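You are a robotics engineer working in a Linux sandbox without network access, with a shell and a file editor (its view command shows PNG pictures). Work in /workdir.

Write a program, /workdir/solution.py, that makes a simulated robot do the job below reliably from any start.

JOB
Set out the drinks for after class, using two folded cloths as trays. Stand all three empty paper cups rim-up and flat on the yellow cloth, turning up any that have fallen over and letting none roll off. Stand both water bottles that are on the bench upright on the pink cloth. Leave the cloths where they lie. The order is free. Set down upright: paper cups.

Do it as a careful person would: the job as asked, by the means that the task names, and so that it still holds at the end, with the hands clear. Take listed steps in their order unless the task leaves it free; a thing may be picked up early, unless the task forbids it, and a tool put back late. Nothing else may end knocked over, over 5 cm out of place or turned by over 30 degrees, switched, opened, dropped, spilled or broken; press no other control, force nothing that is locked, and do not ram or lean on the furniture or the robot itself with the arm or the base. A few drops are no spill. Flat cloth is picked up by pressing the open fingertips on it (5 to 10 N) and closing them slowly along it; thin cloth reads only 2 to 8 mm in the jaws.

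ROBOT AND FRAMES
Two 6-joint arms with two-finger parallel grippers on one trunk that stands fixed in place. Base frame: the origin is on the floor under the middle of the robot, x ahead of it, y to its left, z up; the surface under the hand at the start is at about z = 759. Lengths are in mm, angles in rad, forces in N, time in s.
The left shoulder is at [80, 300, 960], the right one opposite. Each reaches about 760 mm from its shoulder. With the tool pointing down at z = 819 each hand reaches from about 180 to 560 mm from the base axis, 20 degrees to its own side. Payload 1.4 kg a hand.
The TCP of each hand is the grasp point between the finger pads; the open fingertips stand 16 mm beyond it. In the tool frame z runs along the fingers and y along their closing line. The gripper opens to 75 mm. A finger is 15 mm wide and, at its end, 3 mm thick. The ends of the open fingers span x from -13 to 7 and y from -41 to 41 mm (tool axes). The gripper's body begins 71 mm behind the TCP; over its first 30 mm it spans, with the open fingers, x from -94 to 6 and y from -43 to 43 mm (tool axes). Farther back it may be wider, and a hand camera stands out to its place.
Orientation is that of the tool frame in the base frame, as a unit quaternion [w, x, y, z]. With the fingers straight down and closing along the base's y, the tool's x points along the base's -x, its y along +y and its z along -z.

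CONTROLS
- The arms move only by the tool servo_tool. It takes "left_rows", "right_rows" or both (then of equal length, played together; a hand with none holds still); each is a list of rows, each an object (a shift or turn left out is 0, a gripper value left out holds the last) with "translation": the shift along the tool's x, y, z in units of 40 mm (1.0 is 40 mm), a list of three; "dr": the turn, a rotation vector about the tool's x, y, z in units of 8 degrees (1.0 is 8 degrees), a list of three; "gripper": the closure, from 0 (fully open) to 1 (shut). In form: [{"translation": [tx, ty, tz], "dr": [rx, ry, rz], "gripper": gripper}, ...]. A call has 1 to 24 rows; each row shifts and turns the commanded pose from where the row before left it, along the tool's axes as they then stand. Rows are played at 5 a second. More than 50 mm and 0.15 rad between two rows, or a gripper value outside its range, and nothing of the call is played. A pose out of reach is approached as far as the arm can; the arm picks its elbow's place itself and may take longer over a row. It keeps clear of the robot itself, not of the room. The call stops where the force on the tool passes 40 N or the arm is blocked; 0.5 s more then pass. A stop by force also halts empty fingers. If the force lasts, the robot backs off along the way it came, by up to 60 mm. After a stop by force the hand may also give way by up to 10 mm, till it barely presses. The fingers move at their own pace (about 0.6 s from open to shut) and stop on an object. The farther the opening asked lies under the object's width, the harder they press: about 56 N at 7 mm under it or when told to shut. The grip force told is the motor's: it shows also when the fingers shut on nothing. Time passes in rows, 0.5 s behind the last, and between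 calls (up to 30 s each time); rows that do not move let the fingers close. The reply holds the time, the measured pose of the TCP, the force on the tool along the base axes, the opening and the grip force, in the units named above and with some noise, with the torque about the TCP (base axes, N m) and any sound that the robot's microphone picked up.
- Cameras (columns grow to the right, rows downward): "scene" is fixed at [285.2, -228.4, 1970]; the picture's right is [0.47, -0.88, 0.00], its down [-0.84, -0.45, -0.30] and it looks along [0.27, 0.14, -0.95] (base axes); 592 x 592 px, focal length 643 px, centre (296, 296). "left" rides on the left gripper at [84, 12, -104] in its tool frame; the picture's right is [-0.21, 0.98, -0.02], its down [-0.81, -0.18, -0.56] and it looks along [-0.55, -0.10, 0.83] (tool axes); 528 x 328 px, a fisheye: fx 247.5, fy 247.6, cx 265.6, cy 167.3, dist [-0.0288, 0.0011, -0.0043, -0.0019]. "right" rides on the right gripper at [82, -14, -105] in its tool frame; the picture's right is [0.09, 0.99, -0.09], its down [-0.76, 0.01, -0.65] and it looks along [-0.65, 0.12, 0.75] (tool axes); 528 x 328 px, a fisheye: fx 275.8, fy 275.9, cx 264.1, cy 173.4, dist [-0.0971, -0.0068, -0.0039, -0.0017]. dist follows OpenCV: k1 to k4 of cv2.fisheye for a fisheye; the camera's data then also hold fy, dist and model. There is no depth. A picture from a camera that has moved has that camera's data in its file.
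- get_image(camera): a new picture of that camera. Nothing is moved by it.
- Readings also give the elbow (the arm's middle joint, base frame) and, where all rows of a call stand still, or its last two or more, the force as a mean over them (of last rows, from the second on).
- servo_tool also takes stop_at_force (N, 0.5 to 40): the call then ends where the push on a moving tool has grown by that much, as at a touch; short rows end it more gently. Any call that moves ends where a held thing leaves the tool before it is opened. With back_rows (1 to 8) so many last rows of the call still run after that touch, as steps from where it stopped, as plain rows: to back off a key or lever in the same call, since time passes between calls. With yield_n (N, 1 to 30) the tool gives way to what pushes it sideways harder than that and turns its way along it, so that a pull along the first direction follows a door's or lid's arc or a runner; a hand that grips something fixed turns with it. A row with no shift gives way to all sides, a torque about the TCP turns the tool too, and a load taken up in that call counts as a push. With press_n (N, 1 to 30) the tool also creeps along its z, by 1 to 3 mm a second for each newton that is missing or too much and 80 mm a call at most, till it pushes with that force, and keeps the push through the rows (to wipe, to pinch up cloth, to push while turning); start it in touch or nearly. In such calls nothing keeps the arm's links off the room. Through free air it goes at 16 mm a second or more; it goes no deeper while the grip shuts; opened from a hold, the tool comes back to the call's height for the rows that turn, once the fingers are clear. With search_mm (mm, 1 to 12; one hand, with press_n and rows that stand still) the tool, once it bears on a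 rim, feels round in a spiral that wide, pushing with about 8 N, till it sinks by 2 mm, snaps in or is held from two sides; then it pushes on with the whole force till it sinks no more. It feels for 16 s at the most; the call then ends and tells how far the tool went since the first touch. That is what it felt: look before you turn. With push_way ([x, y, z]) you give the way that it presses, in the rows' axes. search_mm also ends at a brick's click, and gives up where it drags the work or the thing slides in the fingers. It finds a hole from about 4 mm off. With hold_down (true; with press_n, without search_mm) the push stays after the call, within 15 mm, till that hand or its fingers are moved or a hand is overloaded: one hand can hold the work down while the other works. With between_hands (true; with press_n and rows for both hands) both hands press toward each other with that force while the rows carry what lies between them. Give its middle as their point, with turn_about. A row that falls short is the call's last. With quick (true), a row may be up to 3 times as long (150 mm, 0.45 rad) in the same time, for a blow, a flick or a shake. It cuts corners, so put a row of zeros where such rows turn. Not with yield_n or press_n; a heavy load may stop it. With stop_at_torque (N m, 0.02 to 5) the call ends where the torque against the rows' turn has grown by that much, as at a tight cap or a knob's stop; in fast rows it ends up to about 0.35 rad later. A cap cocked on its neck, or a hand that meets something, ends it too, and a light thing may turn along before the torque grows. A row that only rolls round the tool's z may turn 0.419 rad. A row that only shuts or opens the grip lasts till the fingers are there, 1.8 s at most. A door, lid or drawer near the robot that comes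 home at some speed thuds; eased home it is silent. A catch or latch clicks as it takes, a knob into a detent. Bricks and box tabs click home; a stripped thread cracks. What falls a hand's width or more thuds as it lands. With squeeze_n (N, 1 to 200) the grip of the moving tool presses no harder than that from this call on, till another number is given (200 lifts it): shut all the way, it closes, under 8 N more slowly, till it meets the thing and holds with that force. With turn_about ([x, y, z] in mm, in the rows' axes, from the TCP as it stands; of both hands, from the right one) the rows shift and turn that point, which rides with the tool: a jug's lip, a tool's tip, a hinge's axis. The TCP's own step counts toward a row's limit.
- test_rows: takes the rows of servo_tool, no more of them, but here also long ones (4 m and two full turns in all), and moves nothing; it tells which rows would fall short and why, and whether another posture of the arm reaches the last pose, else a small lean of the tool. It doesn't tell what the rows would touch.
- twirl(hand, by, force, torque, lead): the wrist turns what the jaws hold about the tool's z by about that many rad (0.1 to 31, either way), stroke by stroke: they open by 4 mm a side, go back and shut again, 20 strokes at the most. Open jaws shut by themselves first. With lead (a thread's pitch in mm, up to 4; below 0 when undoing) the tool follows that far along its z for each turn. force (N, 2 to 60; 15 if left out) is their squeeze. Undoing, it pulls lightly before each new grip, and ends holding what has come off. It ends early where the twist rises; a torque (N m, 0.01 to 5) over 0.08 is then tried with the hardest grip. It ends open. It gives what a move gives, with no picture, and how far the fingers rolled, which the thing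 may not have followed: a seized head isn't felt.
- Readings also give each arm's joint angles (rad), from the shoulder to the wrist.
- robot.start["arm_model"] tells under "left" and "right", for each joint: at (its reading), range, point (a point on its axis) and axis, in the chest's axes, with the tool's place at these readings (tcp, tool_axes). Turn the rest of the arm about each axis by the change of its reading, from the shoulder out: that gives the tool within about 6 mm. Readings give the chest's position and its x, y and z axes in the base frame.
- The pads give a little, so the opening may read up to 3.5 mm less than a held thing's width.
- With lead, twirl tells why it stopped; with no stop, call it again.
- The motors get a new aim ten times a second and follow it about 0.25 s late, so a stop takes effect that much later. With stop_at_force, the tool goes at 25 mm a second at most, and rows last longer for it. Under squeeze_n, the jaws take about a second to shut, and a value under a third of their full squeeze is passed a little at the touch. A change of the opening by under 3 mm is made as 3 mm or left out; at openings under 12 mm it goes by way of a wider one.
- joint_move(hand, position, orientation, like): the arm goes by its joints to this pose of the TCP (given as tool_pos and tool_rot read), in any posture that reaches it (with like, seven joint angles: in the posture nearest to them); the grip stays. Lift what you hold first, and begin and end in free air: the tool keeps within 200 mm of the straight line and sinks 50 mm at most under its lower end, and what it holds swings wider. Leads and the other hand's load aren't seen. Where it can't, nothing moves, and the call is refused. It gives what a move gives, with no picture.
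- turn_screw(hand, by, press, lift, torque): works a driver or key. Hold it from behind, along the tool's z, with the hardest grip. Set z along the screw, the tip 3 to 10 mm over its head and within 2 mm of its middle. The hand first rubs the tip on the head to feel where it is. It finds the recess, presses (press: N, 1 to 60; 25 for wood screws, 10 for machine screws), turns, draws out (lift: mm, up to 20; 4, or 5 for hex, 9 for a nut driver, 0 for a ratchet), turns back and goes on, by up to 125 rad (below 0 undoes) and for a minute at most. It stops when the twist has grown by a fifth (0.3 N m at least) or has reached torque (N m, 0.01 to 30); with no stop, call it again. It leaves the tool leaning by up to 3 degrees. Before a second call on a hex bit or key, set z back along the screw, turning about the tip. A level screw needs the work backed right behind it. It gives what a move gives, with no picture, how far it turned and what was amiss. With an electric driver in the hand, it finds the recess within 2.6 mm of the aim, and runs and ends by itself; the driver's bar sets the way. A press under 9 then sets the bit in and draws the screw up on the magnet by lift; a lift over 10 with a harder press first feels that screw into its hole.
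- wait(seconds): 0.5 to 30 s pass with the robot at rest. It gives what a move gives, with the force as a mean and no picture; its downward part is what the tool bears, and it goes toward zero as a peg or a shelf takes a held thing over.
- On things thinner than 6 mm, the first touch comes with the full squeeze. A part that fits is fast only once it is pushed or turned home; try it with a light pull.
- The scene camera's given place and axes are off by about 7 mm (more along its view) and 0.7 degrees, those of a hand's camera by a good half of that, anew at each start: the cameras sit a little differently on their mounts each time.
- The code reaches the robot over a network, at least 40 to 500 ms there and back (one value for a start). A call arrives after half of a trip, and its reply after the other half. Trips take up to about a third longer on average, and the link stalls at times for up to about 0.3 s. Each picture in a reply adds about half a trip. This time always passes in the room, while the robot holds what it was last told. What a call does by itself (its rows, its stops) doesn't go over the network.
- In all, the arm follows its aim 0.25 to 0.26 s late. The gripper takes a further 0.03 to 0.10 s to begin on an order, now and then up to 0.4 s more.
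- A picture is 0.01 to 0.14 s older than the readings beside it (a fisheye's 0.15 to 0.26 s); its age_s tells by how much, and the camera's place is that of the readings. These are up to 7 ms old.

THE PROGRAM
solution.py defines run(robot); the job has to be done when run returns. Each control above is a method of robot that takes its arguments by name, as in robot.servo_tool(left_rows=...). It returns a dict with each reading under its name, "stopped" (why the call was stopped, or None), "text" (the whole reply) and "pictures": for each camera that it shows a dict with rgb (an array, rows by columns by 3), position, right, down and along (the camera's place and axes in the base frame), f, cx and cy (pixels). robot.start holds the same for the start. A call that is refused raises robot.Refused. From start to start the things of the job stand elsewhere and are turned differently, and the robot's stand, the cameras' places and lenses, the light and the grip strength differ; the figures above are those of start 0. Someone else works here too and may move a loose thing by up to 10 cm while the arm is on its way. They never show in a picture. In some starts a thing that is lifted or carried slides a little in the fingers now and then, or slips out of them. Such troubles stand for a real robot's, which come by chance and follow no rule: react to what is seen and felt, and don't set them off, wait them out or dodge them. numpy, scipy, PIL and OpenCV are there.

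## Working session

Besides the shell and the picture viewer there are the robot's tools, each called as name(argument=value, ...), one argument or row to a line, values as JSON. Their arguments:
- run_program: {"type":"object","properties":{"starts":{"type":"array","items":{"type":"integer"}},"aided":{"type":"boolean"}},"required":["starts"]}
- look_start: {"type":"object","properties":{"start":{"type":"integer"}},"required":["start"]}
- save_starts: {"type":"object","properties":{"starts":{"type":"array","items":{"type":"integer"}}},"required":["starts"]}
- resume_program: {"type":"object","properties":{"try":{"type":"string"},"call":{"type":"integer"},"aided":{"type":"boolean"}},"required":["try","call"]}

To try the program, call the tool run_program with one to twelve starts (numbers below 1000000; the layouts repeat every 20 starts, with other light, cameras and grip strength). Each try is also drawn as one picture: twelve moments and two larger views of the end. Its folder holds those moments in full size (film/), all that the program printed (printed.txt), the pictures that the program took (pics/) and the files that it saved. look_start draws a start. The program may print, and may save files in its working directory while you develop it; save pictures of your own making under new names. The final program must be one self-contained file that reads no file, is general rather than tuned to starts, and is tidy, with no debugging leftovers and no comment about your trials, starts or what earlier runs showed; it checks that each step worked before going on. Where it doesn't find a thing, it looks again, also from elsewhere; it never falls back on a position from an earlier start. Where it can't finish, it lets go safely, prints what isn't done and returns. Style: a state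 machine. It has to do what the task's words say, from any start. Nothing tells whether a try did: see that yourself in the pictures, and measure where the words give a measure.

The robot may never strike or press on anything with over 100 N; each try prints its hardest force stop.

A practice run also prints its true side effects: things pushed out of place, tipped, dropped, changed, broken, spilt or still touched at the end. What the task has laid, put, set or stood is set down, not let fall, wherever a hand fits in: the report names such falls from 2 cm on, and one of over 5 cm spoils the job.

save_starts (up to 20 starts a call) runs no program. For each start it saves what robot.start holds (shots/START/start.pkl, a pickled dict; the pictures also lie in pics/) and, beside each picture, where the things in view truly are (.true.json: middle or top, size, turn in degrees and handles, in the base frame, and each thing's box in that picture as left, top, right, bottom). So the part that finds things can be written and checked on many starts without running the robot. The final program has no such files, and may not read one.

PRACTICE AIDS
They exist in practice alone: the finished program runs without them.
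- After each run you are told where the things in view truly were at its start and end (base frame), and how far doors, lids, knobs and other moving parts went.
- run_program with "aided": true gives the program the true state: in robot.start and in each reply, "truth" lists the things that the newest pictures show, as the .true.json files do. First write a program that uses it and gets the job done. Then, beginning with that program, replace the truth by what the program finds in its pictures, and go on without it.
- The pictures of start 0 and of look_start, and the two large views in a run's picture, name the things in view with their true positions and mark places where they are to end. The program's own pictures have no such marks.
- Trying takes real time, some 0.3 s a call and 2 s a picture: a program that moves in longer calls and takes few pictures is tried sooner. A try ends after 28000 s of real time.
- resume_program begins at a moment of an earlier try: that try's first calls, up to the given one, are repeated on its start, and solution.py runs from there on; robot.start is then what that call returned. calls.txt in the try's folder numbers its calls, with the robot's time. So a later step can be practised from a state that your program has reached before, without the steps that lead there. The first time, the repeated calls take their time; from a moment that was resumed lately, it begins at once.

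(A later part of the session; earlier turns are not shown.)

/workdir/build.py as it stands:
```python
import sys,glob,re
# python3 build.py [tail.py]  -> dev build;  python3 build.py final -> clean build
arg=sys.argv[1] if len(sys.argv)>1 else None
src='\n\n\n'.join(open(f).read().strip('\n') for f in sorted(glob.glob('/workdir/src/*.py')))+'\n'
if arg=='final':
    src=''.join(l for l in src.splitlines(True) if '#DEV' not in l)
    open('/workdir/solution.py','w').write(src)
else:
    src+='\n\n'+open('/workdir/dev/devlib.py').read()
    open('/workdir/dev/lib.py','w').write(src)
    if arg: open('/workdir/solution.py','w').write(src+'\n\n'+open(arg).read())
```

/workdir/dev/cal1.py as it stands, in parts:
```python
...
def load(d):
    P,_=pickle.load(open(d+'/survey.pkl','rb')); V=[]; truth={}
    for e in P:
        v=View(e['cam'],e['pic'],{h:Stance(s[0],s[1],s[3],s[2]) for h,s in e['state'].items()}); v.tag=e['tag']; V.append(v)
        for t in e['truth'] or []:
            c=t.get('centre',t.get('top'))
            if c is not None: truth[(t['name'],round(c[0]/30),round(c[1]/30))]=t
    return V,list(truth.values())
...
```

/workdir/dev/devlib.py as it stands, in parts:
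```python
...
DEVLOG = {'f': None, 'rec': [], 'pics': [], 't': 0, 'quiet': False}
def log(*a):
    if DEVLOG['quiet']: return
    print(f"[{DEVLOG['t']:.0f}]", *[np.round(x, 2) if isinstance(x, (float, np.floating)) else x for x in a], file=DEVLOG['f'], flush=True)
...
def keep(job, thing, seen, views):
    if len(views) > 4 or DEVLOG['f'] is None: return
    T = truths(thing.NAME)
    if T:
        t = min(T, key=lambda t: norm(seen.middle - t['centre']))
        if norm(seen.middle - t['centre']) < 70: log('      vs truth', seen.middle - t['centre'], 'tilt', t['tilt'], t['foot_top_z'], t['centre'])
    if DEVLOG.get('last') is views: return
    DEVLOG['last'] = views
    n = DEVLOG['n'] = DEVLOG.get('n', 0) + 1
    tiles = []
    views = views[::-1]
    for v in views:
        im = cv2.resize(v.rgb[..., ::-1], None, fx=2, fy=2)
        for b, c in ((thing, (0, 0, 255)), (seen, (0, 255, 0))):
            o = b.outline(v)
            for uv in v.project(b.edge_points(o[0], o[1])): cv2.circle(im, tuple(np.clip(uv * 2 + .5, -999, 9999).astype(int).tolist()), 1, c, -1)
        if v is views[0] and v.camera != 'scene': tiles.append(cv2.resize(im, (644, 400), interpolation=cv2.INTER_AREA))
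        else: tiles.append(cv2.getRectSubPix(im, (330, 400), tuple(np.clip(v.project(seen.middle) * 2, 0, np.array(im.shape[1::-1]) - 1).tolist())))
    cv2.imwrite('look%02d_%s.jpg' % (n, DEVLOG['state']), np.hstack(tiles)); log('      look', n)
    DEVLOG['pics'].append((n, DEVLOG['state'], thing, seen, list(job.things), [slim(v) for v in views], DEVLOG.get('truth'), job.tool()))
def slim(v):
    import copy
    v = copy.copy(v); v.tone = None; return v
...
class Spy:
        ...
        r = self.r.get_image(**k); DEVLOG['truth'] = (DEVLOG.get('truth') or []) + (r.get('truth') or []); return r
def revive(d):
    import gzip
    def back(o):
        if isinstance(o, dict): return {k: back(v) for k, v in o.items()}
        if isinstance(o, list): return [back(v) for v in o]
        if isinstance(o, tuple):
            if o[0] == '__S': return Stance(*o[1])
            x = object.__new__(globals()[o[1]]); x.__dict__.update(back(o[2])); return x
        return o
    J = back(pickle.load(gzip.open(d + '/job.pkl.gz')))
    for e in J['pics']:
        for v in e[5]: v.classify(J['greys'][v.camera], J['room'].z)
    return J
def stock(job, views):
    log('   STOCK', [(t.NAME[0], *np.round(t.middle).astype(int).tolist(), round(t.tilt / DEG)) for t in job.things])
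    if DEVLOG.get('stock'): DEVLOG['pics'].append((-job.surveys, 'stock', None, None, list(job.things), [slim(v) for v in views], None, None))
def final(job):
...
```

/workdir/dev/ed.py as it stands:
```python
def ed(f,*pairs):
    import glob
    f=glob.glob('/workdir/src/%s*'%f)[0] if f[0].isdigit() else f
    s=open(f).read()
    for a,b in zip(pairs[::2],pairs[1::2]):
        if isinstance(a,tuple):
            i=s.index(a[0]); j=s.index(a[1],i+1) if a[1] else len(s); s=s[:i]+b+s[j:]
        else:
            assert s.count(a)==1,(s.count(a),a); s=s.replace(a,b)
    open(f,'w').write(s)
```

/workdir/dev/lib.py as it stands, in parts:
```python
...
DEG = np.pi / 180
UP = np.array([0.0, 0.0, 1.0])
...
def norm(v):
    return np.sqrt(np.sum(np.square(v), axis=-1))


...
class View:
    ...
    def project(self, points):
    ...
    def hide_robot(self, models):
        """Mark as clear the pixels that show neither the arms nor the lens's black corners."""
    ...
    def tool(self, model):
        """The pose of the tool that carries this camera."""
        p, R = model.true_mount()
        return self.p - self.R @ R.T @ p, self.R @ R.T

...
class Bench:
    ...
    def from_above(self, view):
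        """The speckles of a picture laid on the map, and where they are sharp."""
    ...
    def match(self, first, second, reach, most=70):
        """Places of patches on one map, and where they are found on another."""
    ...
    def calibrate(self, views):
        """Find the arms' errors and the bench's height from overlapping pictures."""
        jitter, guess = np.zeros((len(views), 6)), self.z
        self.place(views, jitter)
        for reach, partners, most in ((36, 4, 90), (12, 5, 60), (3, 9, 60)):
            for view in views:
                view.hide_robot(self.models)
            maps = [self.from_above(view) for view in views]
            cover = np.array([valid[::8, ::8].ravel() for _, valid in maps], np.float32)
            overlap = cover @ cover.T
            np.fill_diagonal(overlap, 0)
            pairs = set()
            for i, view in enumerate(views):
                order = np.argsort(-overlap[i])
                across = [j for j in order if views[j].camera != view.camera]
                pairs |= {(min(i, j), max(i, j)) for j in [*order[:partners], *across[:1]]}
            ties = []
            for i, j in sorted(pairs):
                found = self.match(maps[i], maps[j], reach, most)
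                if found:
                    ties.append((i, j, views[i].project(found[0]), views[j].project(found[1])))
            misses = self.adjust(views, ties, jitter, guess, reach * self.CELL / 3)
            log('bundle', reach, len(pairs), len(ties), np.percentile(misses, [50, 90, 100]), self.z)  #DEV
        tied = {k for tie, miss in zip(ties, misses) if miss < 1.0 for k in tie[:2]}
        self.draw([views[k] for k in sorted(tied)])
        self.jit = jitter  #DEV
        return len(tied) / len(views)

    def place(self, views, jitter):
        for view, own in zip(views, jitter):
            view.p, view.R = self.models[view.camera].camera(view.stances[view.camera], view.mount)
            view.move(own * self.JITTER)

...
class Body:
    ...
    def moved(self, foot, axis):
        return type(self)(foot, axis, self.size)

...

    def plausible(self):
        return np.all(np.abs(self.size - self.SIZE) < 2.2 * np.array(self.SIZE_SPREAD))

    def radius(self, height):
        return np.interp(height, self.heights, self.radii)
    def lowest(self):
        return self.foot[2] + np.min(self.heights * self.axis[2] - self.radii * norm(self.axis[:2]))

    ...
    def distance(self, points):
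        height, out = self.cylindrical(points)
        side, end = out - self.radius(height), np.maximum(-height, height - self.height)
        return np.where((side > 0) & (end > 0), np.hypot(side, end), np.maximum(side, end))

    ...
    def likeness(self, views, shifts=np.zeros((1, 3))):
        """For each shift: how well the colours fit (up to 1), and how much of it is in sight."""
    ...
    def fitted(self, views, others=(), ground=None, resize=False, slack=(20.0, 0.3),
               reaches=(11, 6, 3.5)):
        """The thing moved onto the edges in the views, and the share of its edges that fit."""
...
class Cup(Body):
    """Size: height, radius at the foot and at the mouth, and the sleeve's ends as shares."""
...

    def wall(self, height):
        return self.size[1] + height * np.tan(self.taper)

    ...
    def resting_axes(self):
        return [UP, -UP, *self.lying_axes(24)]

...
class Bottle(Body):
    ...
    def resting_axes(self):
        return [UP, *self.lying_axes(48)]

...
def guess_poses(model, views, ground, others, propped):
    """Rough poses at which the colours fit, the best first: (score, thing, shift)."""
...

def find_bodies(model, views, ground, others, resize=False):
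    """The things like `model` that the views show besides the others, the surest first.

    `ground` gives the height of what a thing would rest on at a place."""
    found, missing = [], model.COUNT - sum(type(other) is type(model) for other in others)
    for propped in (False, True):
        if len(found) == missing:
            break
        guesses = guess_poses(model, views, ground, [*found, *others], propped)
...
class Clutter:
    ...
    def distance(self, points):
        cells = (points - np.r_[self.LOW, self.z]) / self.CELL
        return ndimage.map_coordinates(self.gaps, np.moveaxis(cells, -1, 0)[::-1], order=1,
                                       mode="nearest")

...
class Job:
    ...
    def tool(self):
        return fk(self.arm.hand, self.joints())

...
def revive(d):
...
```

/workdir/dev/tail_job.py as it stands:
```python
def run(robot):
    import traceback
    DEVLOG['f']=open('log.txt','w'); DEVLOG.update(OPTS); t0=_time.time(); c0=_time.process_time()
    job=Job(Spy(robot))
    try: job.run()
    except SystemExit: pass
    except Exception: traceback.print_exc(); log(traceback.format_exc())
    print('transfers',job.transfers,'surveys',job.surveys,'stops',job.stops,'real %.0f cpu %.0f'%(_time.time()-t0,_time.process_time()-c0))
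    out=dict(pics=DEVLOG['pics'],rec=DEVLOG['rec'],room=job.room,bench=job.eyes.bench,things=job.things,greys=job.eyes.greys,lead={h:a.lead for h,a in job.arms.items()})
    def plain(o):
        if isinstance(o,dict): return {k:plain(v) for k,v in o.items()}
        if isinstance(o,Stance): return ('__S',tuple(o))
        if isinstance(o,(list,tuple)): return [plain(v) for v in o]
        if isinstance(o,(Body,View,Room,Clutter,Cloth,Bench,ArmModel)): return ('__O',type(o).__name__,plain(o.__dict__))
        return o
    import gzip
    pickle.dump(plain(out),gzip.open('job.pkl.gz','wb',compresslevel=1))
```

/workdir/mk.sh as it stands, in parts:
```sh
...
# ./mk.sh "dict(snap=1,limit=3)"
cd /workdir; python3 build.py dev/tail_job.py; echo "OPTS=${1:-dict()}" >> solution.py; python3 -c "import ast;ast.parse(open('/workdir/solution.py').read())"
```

View /workdir/my/a.png

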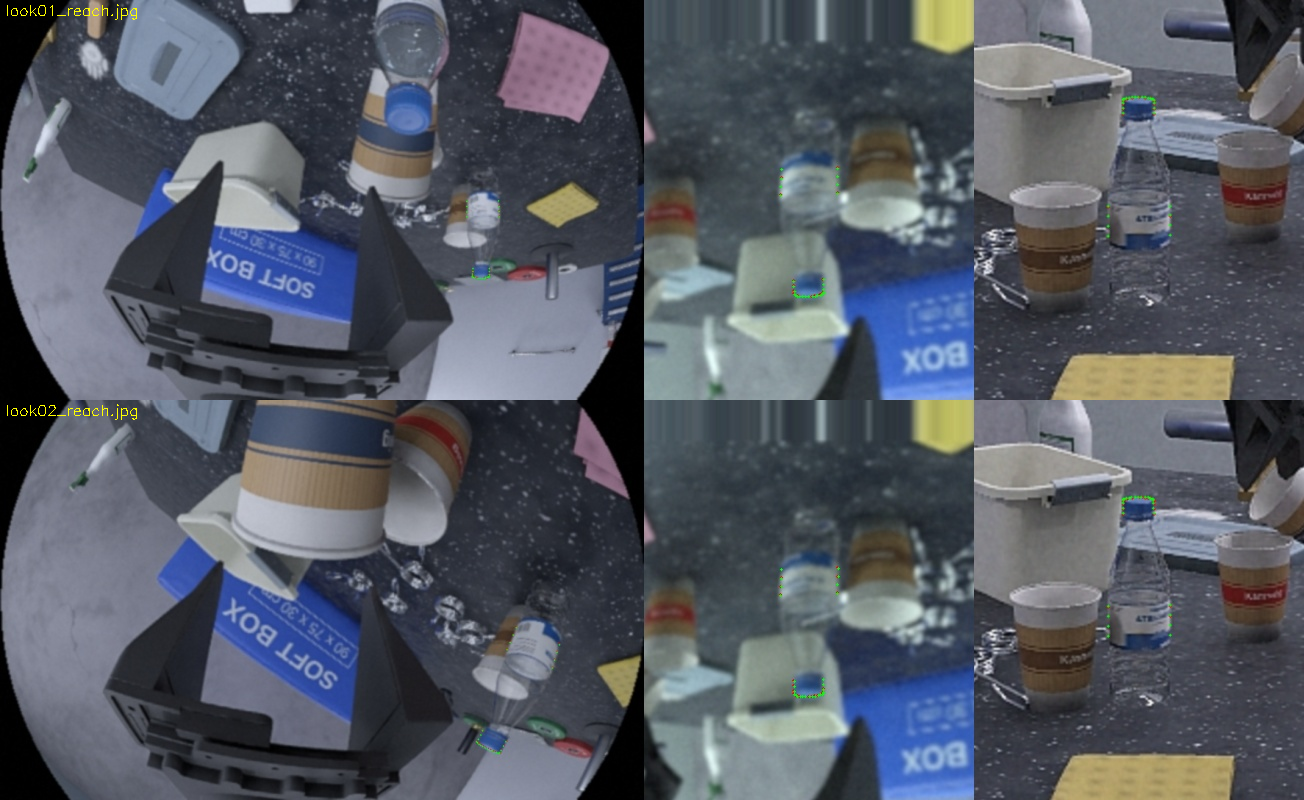

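```bash
cd /workdir && grep guess runs/016_start106/log.txt | head -12; cat dev/det1.py; cat > dev/det2.py <<'E'
import sys,glob; sys.path.insert(0,'/workdir/dev')
from cal1 import *
for d in sorted(sum([glob.glob('/workdir/runs/'+a) for a in sys.argv[1:]],[])):
    J=revive(d); e=J['pics'][0]; views=e[5]; room=J['room']; print(d)
    B=[t for t in e[4] if t.HEAVY]
    C=find_bodies(Cup(UP,UP,Cup.SIZE),views,room.ground,B,True)
    c=C[-1]
    for b in (c,c.moved(c.foot+c.axis*c.height,-c.axis)):
        b=Cup(b.foot,b.axis,np.median([x.size for x in C[:2]],0))
        for k in range(3):
            b,s=b.fitted(views,B+C[:2],None,False,reaches=(14,9,6,3.5)); print('  ',b.middle,b.axis,round(b.tilt/DEG),round(s,2),b.likeness(views)[0])
E
python3 dev/det2.py 016_start106 014_start6
```

```text
[126]    guess bottle False 0.92 [0.91] 0.93 [612.85  61.82 868.67] 0.27 [214.99  15.85]
[126]    guess bottle False 0.76 [0.7] 0.9 [ 420.5  -298.76  868.35] 0.43 [214.2   15.52]
[126]    guess cup False 0.65 [0.59 0.   0.  ] 0.85 [689.65 103.97 821.01] 0.4 [118.31  31.77  46.19   0.2    0.79]
[126]    guess cup False 0.54 [0.44 0.   0.04] 0.7 [ 559.11 -188.27  820.84] 0.31 [118.04  31.74  46.19   0.2    0.8 ]
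[126]    guess cup False 0.24 [0.07] 0.29 [ 655.58 -682.13  797.86] 84.19 [100.78  28.34  40.52   0.2    0.79]
[126]    guess cup False 0.15 [0.03 0.07] 0.31 [ 637.29 -673.36  794.27] 79.48 [106.52  23.78  43.36   0.19   0.79]
[126]    guess cup True 0.58 [0.47 0.36 0.   0.  ] 0.54 [ 507.41 -242.76  908.41] 134.68 [120.53  38.79  38.12   0.21   0.81]
[312]    guess cup False 0.42 [0.55 0.14] 0.79 [ 484.   -264.87  823.78] 6.58 [118.31  31.77  46.19   0.2    0.8 ]
import sys; sys.path.insert(0,'/workdir/dev')
from cal1 import *
for d in runs():
    if len(sys.argv)>1 and d.split('start')[1] not in sys.argv[1:]: continue
    M,B,V,truth=ready(d); t0=time.time(); g=lambda p:B.z+0*p[...,0]; DEVLOG['quiet']=len(sys.argv)==1 or len(sys.argv)>6
    bo=find_bodies(Bottle(UP,UP,Bottle.SIZE),V,g,(),True); cu=find_bodies(Cup(UP,UP,Cup.SIZE),V,g,bo,True)
    print(d.split('/')[-1],' %.1fs'%(time.time()-t0),len(bo),len(cu),end=' ')
    for b in bo+cu:
        T=[t for t in truth if t['name'].endswith(b.NAME)]; t=min(T,key=lambda t:norm(b.middle-t['centre']))
        print('|',np.round(b.middle-t['centre']).astype(int),round(b.tilt/DEG-t['tilt']),np.round(b.size[:3]).astype(int) if b.NAME=='cup' else '',end='')
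    print(t['size']); pickle.dump((bo,cu),open(d+'/det.pkl','wb'))
/workdir/runs/014_start6
[0]    guess cup False 0.5 [0.46 0.  ] 0.72 [ 559.2  -188.35  820.57] 0.46 [117.48  31.61  46.15   0.2    0.8 ]
[0]    guess cup False 0.45 [0.59 0.   0.05] 0.86 [689.52 103.77 820.86] 0.37 [118.14  31.72  46.02   0.2    0.8 ]
[0]    guess cup False 0.29 [0.05 0.02 0.02] 0.15 [ 925.4  -403.36  802.56] 86.04 [125.91  37.22  47.36   0.19   0.79]
[0]    guess cup False 0.2 [0.06] 0.29 [ 654.94 -672.7   799.82] 80.27 [111.19  29.83  46.98   0.2    0.79]
[0]    guess cup False 0.17 [0.08] 0.37 [ 635.81 -670.94  795.79] 76.85 [107.    23.23  40.7    0.18   0.79]
[0]    guess cup True 0.63 [0.   0.85 0.   0.  ] 0.89 [ 503.87 -245.76  905.1 ] 54.23 [118.62  31.82  45.7    0.2    0.79]
   [ 503.74 -245.83  905.05] [0.69 0.43 0.59] 54 0.88 [0.96]
   [ 503.75 -245.83  905.04] [0.69 0.43 0.59] 54 0.88 [0.96]
   [ 503.74 -245.82  905.04] [0.69 0.43 0.59] 54 0.88 [0.96]
   [ 509.5  -241.73  910.84] [-0.49 -0.42 -0.76] 140 0.45 [0.82]
   [ 509.57 -241.8   910.92] [-0.49 -0.42 -0.77] 140 0.44 [0.83]
   [ 509.55 -241.75  910.92] [-0.48 -0.42 -0.77] 140 0.44 [0.83]
/workdir/runs/016_start106
[0]    guess cup False 0.65 [0.59 0.   0.  ] 0.85 [689.65 103.97 821.01] 0.4 [118.31  31.77  46.19   0.2    0.79]
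[0]    guess cup False 0.54 [0.44 0.   0.04] 0.7 [ 559.11 -188.27  820.84] 0.31 [118.04  31.74  46.19   0.2    0.8 ]
[0]    guess cup False 0.24 [0.07] 0.29 [ 655.58 -682.13  797.86] 84.19 [100.78  28.34  40.52   0.2    0.79]
[0]    guess cup False 0.15 [0.03 0.07] 0.31 [ 637.29 -673.36  794.27] 79.48 [106.52  23.78  43.36   0.19   0.79]
[0]    guess cup True 0.58 [0.47 0.36 0.   0.  ] 0.54 [ 507.41 -242.76  908.41] 134.68 [120.53  38.79  38.12   0.21   0.81]
   [ 509.17 -241.18  911.41] [-0.49 -0.39 -0.78] 141 0.45 [0.77]
   [ 509.07 -240.88  911.38] [-0.49 -0.38 -0.78] 141 0.44 [0.78]
   [ 508.97 -240.7   911.36] [-0.5  -0.37 -0.78] 142 0.45 [0.79]
   [ 503.56 -245.83  905.27] [0.69 0.43 0.58] 54 0.86 [0.93]
   [ 503.55 -245.83  905.26] [0.69 0.43 0.58] 54 0.86 [0.93]
   [ 503.55 -245.82  905.25] [0.69 0.43 0.58] 54 0.86 [0.93]
```

```bash
cd /workdir && python3 - <<'E'
import sys; sys.path.insert(0,'dev')
from ed import ed
ed('50',('def find_bodies(model',''),'''def best_fit(rivals, views, others, propped, resize):
    """The merit and the fit of the best of some rough poses, and of that one turned end for end."""
    def judged(rough):
        body, share = rough.fitted(views, others, None if propped else rough.lowest(), resize,
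                                   reaches=(14, 9, 6, 3.5))
        return body.plausible() * share * body.likeness(views)[0][0], body, rough

    best = _, body, rough = max(map(judged, rivals), key=lambda fit: fit[0])
    middle = body.middle if propped else np.r_[body.middle[:2], rough.middle[2]]
    axes = ([body.axis, -body.axis] if propped
            else [min(rough.resting_axes(), key=lambda axis: axis @ body.axis)])
    turned = [rough.moved(middle - axis * rough.height / 2, axis) for axis in axes]
    return max([best, *map(judged, turned)], key=lambda fit: fit[0])[:2]


def find_bodies(model, views, ground, others, resize=False):
    """The things like `model` that the views show besides the others, the surest first.

    `ground` gives the height of what a thing would rest on at a place."""
    found, missing = [], model.COUNT - sum(type(other) is type(model) for other in others)
    for propped in (False, True):
        if len(found) == missing:
            break
        if found:
            model, resize = found[0], False
        guesses = guess_poses(model, views, ground, found + others, propped)
        for _ in range(model.COUNT + 4):
            if not guesses or len(found) == missing:
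                break
            spot, rivals = guesses[0][1].middle + guesses[0][2], []
            for _, body, shift in guesses:
                if (len(rivals) < 4 and norm(body.middle + shift - spot) < 25
                        and all(body.axis @ rival.axis < 0.8 for rival in rivals)):
                    rivals.append(body.moved(body.foot + shift, body.axis))
            merit, body = best_fit(rivals, views, found + others, propped, resize)
            log('   guess', body.NAME, propped, guesses[0][0], merit, body.middle, body.tilt / DEG, body.size)  #DEV
            if merit > 0.2 and all(other.distance(body.middle) > 10 for other in found + others):
                found.append(body)
            guesses = [(score, rough, shift) for score, rough, shift in guesses
                       if norm(rough.middle + shift - spot) > 25
                       and all(other.distance(rough.middle + shift) > 20 for other in found)]
    return found
''',
'''    def wall(self, height):''','''    def plausible(self):
        return super().plausible() and 4 * DEG < self.taper < 12 * DEG

    def wall(self, height):''')
ed('40',('            for view in views:\n                view.hide_robot(self.models)\n            maps =','            misses = self.adjust'),'''            ties = self.ties(views, reach, partners, most)
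''',
'''    def place(self, views, jitter):''','''    def ties(self, views, reach, partners, most):
        """Pairs of pictures, with the pixels at which both show the same speckles."""
        for view in views:
            view.hide_robot(self.models)
        maps = [self.from_above(view) for view in views]
        cover = np.array([valid[::8, ::8].ravel() for _, valid in maps], np.float32)
        overlap = cover @ cover.T
        np.fill_diagonal(overlap, 0)
        pairs = set()
        for i, view in enumerate(views):
            order = np.argsort(-overlap[i])
            across = [j for j in order if views[j].camera != view.camera]
            pairs |= {(min(i, j), max(i, j)) for j in [*order[:partners], *across[:1]]}
        found = [(i, j, self.match(maps[i], maps[j], reach, most)) for i, j in sorted(pairs)]
        return [(i, j, views[i].project(at[0]), views[j].project(at[1]))
                for i, j, at in found if at]

    def place(self, views, jitter):''')
ed('dev/det1.py','V,g,(),True','V,g,[],True')
ed('dev/devlib.py','''    DEVLOG['pics'].append((n, DEVLOG['state'], thing, seen, list(job.things), [slim(v) for v in views], DEVLOG.get('truth'), job.tool()))
''','''    spool((n, DEVLOG['state'], thing, seen, list(job.things), [slim(v) for v in views], DEVLOG.get('truth'), job.tool()))
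def plain(o):
    if isinstance(o,dict): return {k:plain(v) for k,v in o.items()}
    if isinstance(o,Stance): return ('__S',tuple(o))
    if isinstance(o,(list,tuple)): return [plain(v) for v in o]
    if isinstance(o,(Body,View,Room,Clutter,Cloth,Bench,ArmModel)): return ('__O',type(o).__name__,plain(o.__dict__))
    return o
def spool(e):
    import gzip
    with gzip.open('pics.pkl.gz', 'ab', compresslevel=1) as f: pickle.dump(plain(e), f)
''',
"DEVLOG['pics'].append((-job","spool((-job",
'''    for e in J['pics']:
''','''    if not J['pics'] and pics:
        f = gzip.open(d + '/pics.pkl.gz')
        while f.peek(1): J['pics'].append(back(pickle.load(f)))
    for e in J['pics']:
''','def revive(d):','def revive(d, pics=True):',
'''    if DEVLOG.get('last') is views: return
''','''    if DEVLOG['state'] == 'reach' and norm(thing.middle - job.transfer.thing.middle) > 25: return
    if DEVLOG.get('last') is views: return
''')
ed('dev/tail_job.py',('    def plain','    import gzip'),'',"_time.process_time()-c0))","_time.process_time()-c0),'MB',__import__('resource').getrusage(0).ru_maxrss>>10)")
E
python3 build.py; python3 dev/det2.py 016_start106 | head -7; python3 dev/det1.py 2>&1 | cut -c1-200
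```

```text
/workdir/runs/016_start106
[0]    guess cup False 0.65 0.59 [689.65 103.97 821.01] 0.4 [118.31  31.77  46.19   0.2    0.79]
[0]    guess cup False 0.54 0.44 [ 559.11 -188.27  820.84] 0.31 [118.04  31.74  46.19   0.2    0.8 ]
[0]    guess cup False 0.24 0.07 [ 655.58 -682.13  797.86] 84.19 [100.78  28.34  40.52   0.2    0.79]
[0]    guess cup False 0.15 0.07 [ 637.29 -673.36  794.27] 79.48 [106.52  23.78  43.36   0.19   0.79]
[0]    guess cup True 0.56 0.8 [ 503.64 -245.77  905.3 ] 54.24 [118.31  31.77  46.19   0.2    0.79]
   [ 503.55 -245.82  905.25] [0.69 0.43 0.58] 54 0.86 [0.93]
007_start0  4.1s 2 3 | [-1 -1  2] 0 | [-2 -2  2] 0 | [-2 -1  1] 0 [108  32  47]| [-1 -1  1] 0 [107  32  47]| [ 0 -1  1] 0 [108  32  47][96.0, 94.0, 109.0]
008_start1  4.3s 2 3 | [0 0 2] 0 | [0 0 2] 0 | [0 0 1] 0 [115  32  47]| [0 0 1] 0 [115  32  46]| [0 0 1] 0 [116  32  46][95.0, 93.0, 116.0]
008_start2  4.5s 2 3 | [0 1 1] 0 | [0 1 1] 0 | [1 2 1] -1 [114  31  44]| [1 1 1] 0 [115  31  44]| [1 1 1] 0 [113  31  44][90.0, 88.0, 115.0]
009_start3  4.5s 2 3 | [0 0 1] 0 | [ 0 -2  1] 0 | [-2 -1  0] 0 [112  33  47]| [ 0 -2  0] 0 [112  33  47]| [ 0 -1  0] 1 [111  33  48][97.0, 95.0, 112.0]
008_start4  4.4s 2 3 | [-1 -2  1] 0 | [ 0 -2  1] 0 | [ 1 -1  0] 0 [107  33  47]| [ 0 -2  0] 0 [106  33  47]| [-2 -2  0] 0 [107  33  46][97.0, 94.0, 107.0]
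008_start5  4.1s 2 3 | [0 1 0] 0 | [1 2 0] 0 | [0 2 0] 0 [105  30  43]| [ 1  2 -1] 0 [104  30  43]| [0 1 0] 1 [104  30  43][88.0, 86.0, 105.0]
008_start6  11.3s 2 3 | [ 1 -1  3] 0 | [ 1 -1  2] 0 | [0 0 1] -1 [118  32  46]| [1 0 2] 0 [118  32  46]| [0 0 1] 0 [118  32  46][94.0, 92.0, 119.0]
008_start7  4.5s 2 3 | [0 1 1] 0 | [1 1 0] 0 | [ 2  1 -1] 1 [103  32  46]| [ 0  1 -1] 0 [104  31  46]| [1 1 0] 0 [105  32  45][94.0, 92.0, 104.0]
008_start8  4.4s 2 3 | [0 2 2] 0 | [0 3 2] 0 | [0 3 2] 0 [119  29  42]| [1 3 1] 0 [118  29  43]| [0 3 2] 1 [118  29  42][87.0, 85.0, 119.0]
008_start9  4.2s 2 3 | [ 0 -1  1] 0 | [-1 -1  0] 0 | [ 0 -1  0] 0 [112  31  45]| [ 0 -1  0] 0 [112  31  45]| [0 0 0] 1 [113  31  45][92.0, 90.0, 113.0]
009_start10  4.1s 2 3 | [2 4 1] 0 | [-1  4  1] 1 | [0 4 0] 0 [105  31  45]| [-1  4  0] 0 [105  31  45]| [1 4 1] 0 [106  31  44][92.0, 90.0, 106.0]
008_start11  4.3s 2 3 | [-1  1  1] 0 | [0 2 1] 0 | [0 2 0] 0 [109  31  45]| [-1  1  0] 0 [110  31  45]| [ 0  1 -1] 0 [109  31  45][92.0, 90.0, 110.0]
009_start12  4.3s 2 3 | [-1  0  1] 0 | [-1  0  1] 0 | [ 0 -1  1] 0 [106  29  43]| [ 0 -1  2] 0 [108  30  42]| [-1 -1  1] 1 [107  30  42][87.0, 85.0, 107.0]
008_start13  3.8s 2 3 | [ 1 -2  1] 0 | [ 1 -1  0] 1 | [ 0 -1  0] 0 [111  28  41]| [-1  0  0] 0 [112  28  41]| [ 0 -1 -1] 1 [112  28  41][84.0, 82.0, 112.0]
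008_start14  3.9s 2 3 | [-1  1  1] 1 | [-1 -1  0] 0 | [ 0 -1  0] 0 [118  31  45]| [-1 -1 -1] 0 [118  31  45]| [0 0 0] 0 [119  31  45][92.0, 90.0, 119.0]
008_start15  3.9s 2 3 | [ 0 -3  1] 0 | [-1 -2  1] 0 | [ 1 -2  1] 0 [121  29  42]| [-1 -3  0] 0 [120  29  42]| [ 0 -3  0] 0 [121  29  42][86.0, 84.0, 121.0]
009_start16  4.1s 2 3 | [-2 -1  1] 0 | [0 0 1] 0 | [-1  0 -1] 0 [107  32  46]| [-1 -1 -1] 0 [107  32  46]| [ 0  0 -1] 0 [107  31  45][94.0, 91.0, 108.0]
009_start17  4.0s 2 3 | [1 0 1] 0 | [0 0 1] 0 | [1 0 1] 0 [112  33  47]| [1 0 0] 0 [111  32  47]| [1 0 1] 0 [112  33  47][96.0, 93.0, 112.0]
009_start19  4.7s 2 3 | [0 3 1] 0 | [-1  3  2] 0 | [0 3 1] 0 [110  32  47]| [-1  2  1] 0 [111  32  46]| [0 3 1] 0 [111  32  46][95.0, 93.0, 112.0]
007_start38  4.1s 2 3 | [-2 -3  1] 0 | [-3 -2  1] 0 | [-4  0  1] 0 [120  31  45]| [-1 -3  2] 0 [119  31  45]| [-3 -2  1] 0 [119  31  45][92.0, 90.0, 120.0]
```

```bash
cd /workdir && ls && wc -l src/*.py && cat mk.sh build.py
```

```text
build.py
dev
mk.sh
my
pics
runs
shots
solution.py
src
start0
worlds
   308 src/10_kin.py
   160 src/20_arm.py
   133 src/30_view.py
   195 src/40_bench.py
   349 src/50_things.py
   158 src/60_room.py
   326 src/70_plan.py
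    88 src/75_course.py
   469 src/80_job.py
  2186 total
#!/bin/bash
# ./mk.sh "dict(snap=1,limit=3)"
cd /workdir; python3 build.py dev/tail_job.py; echo "OPTS=${1:-dict()}" >> solution.py; python3 -c "import ast;ast.parse(open('/workdir/solution.py').read())"
import sys,glob,re
# python3 build.py [tail.py]  -> dev build;  python3 build.py final -> clean build
arg=sys.argv[1] if len(sys.argv)>1 else None
src='\n\n\n'.join(open(f).read().strip('\n') for f in sorted(glob.glob('/workdir/src/*.py')))+'\n'
if arg=='final':
    src=''.join(l for l in src.splitlines(True) if '#DEV' not in l)
    open('/workdir/solution.py','w').write(src)
else:
    src+='\n\n'+open('/workdir/dev/devlib.py').read()
    open('/workdir/dev/lib.py','w').write(src)
    if arg: open('/workdir/solution.py','w').write(src+'\n\n'+open(arg).read())
```

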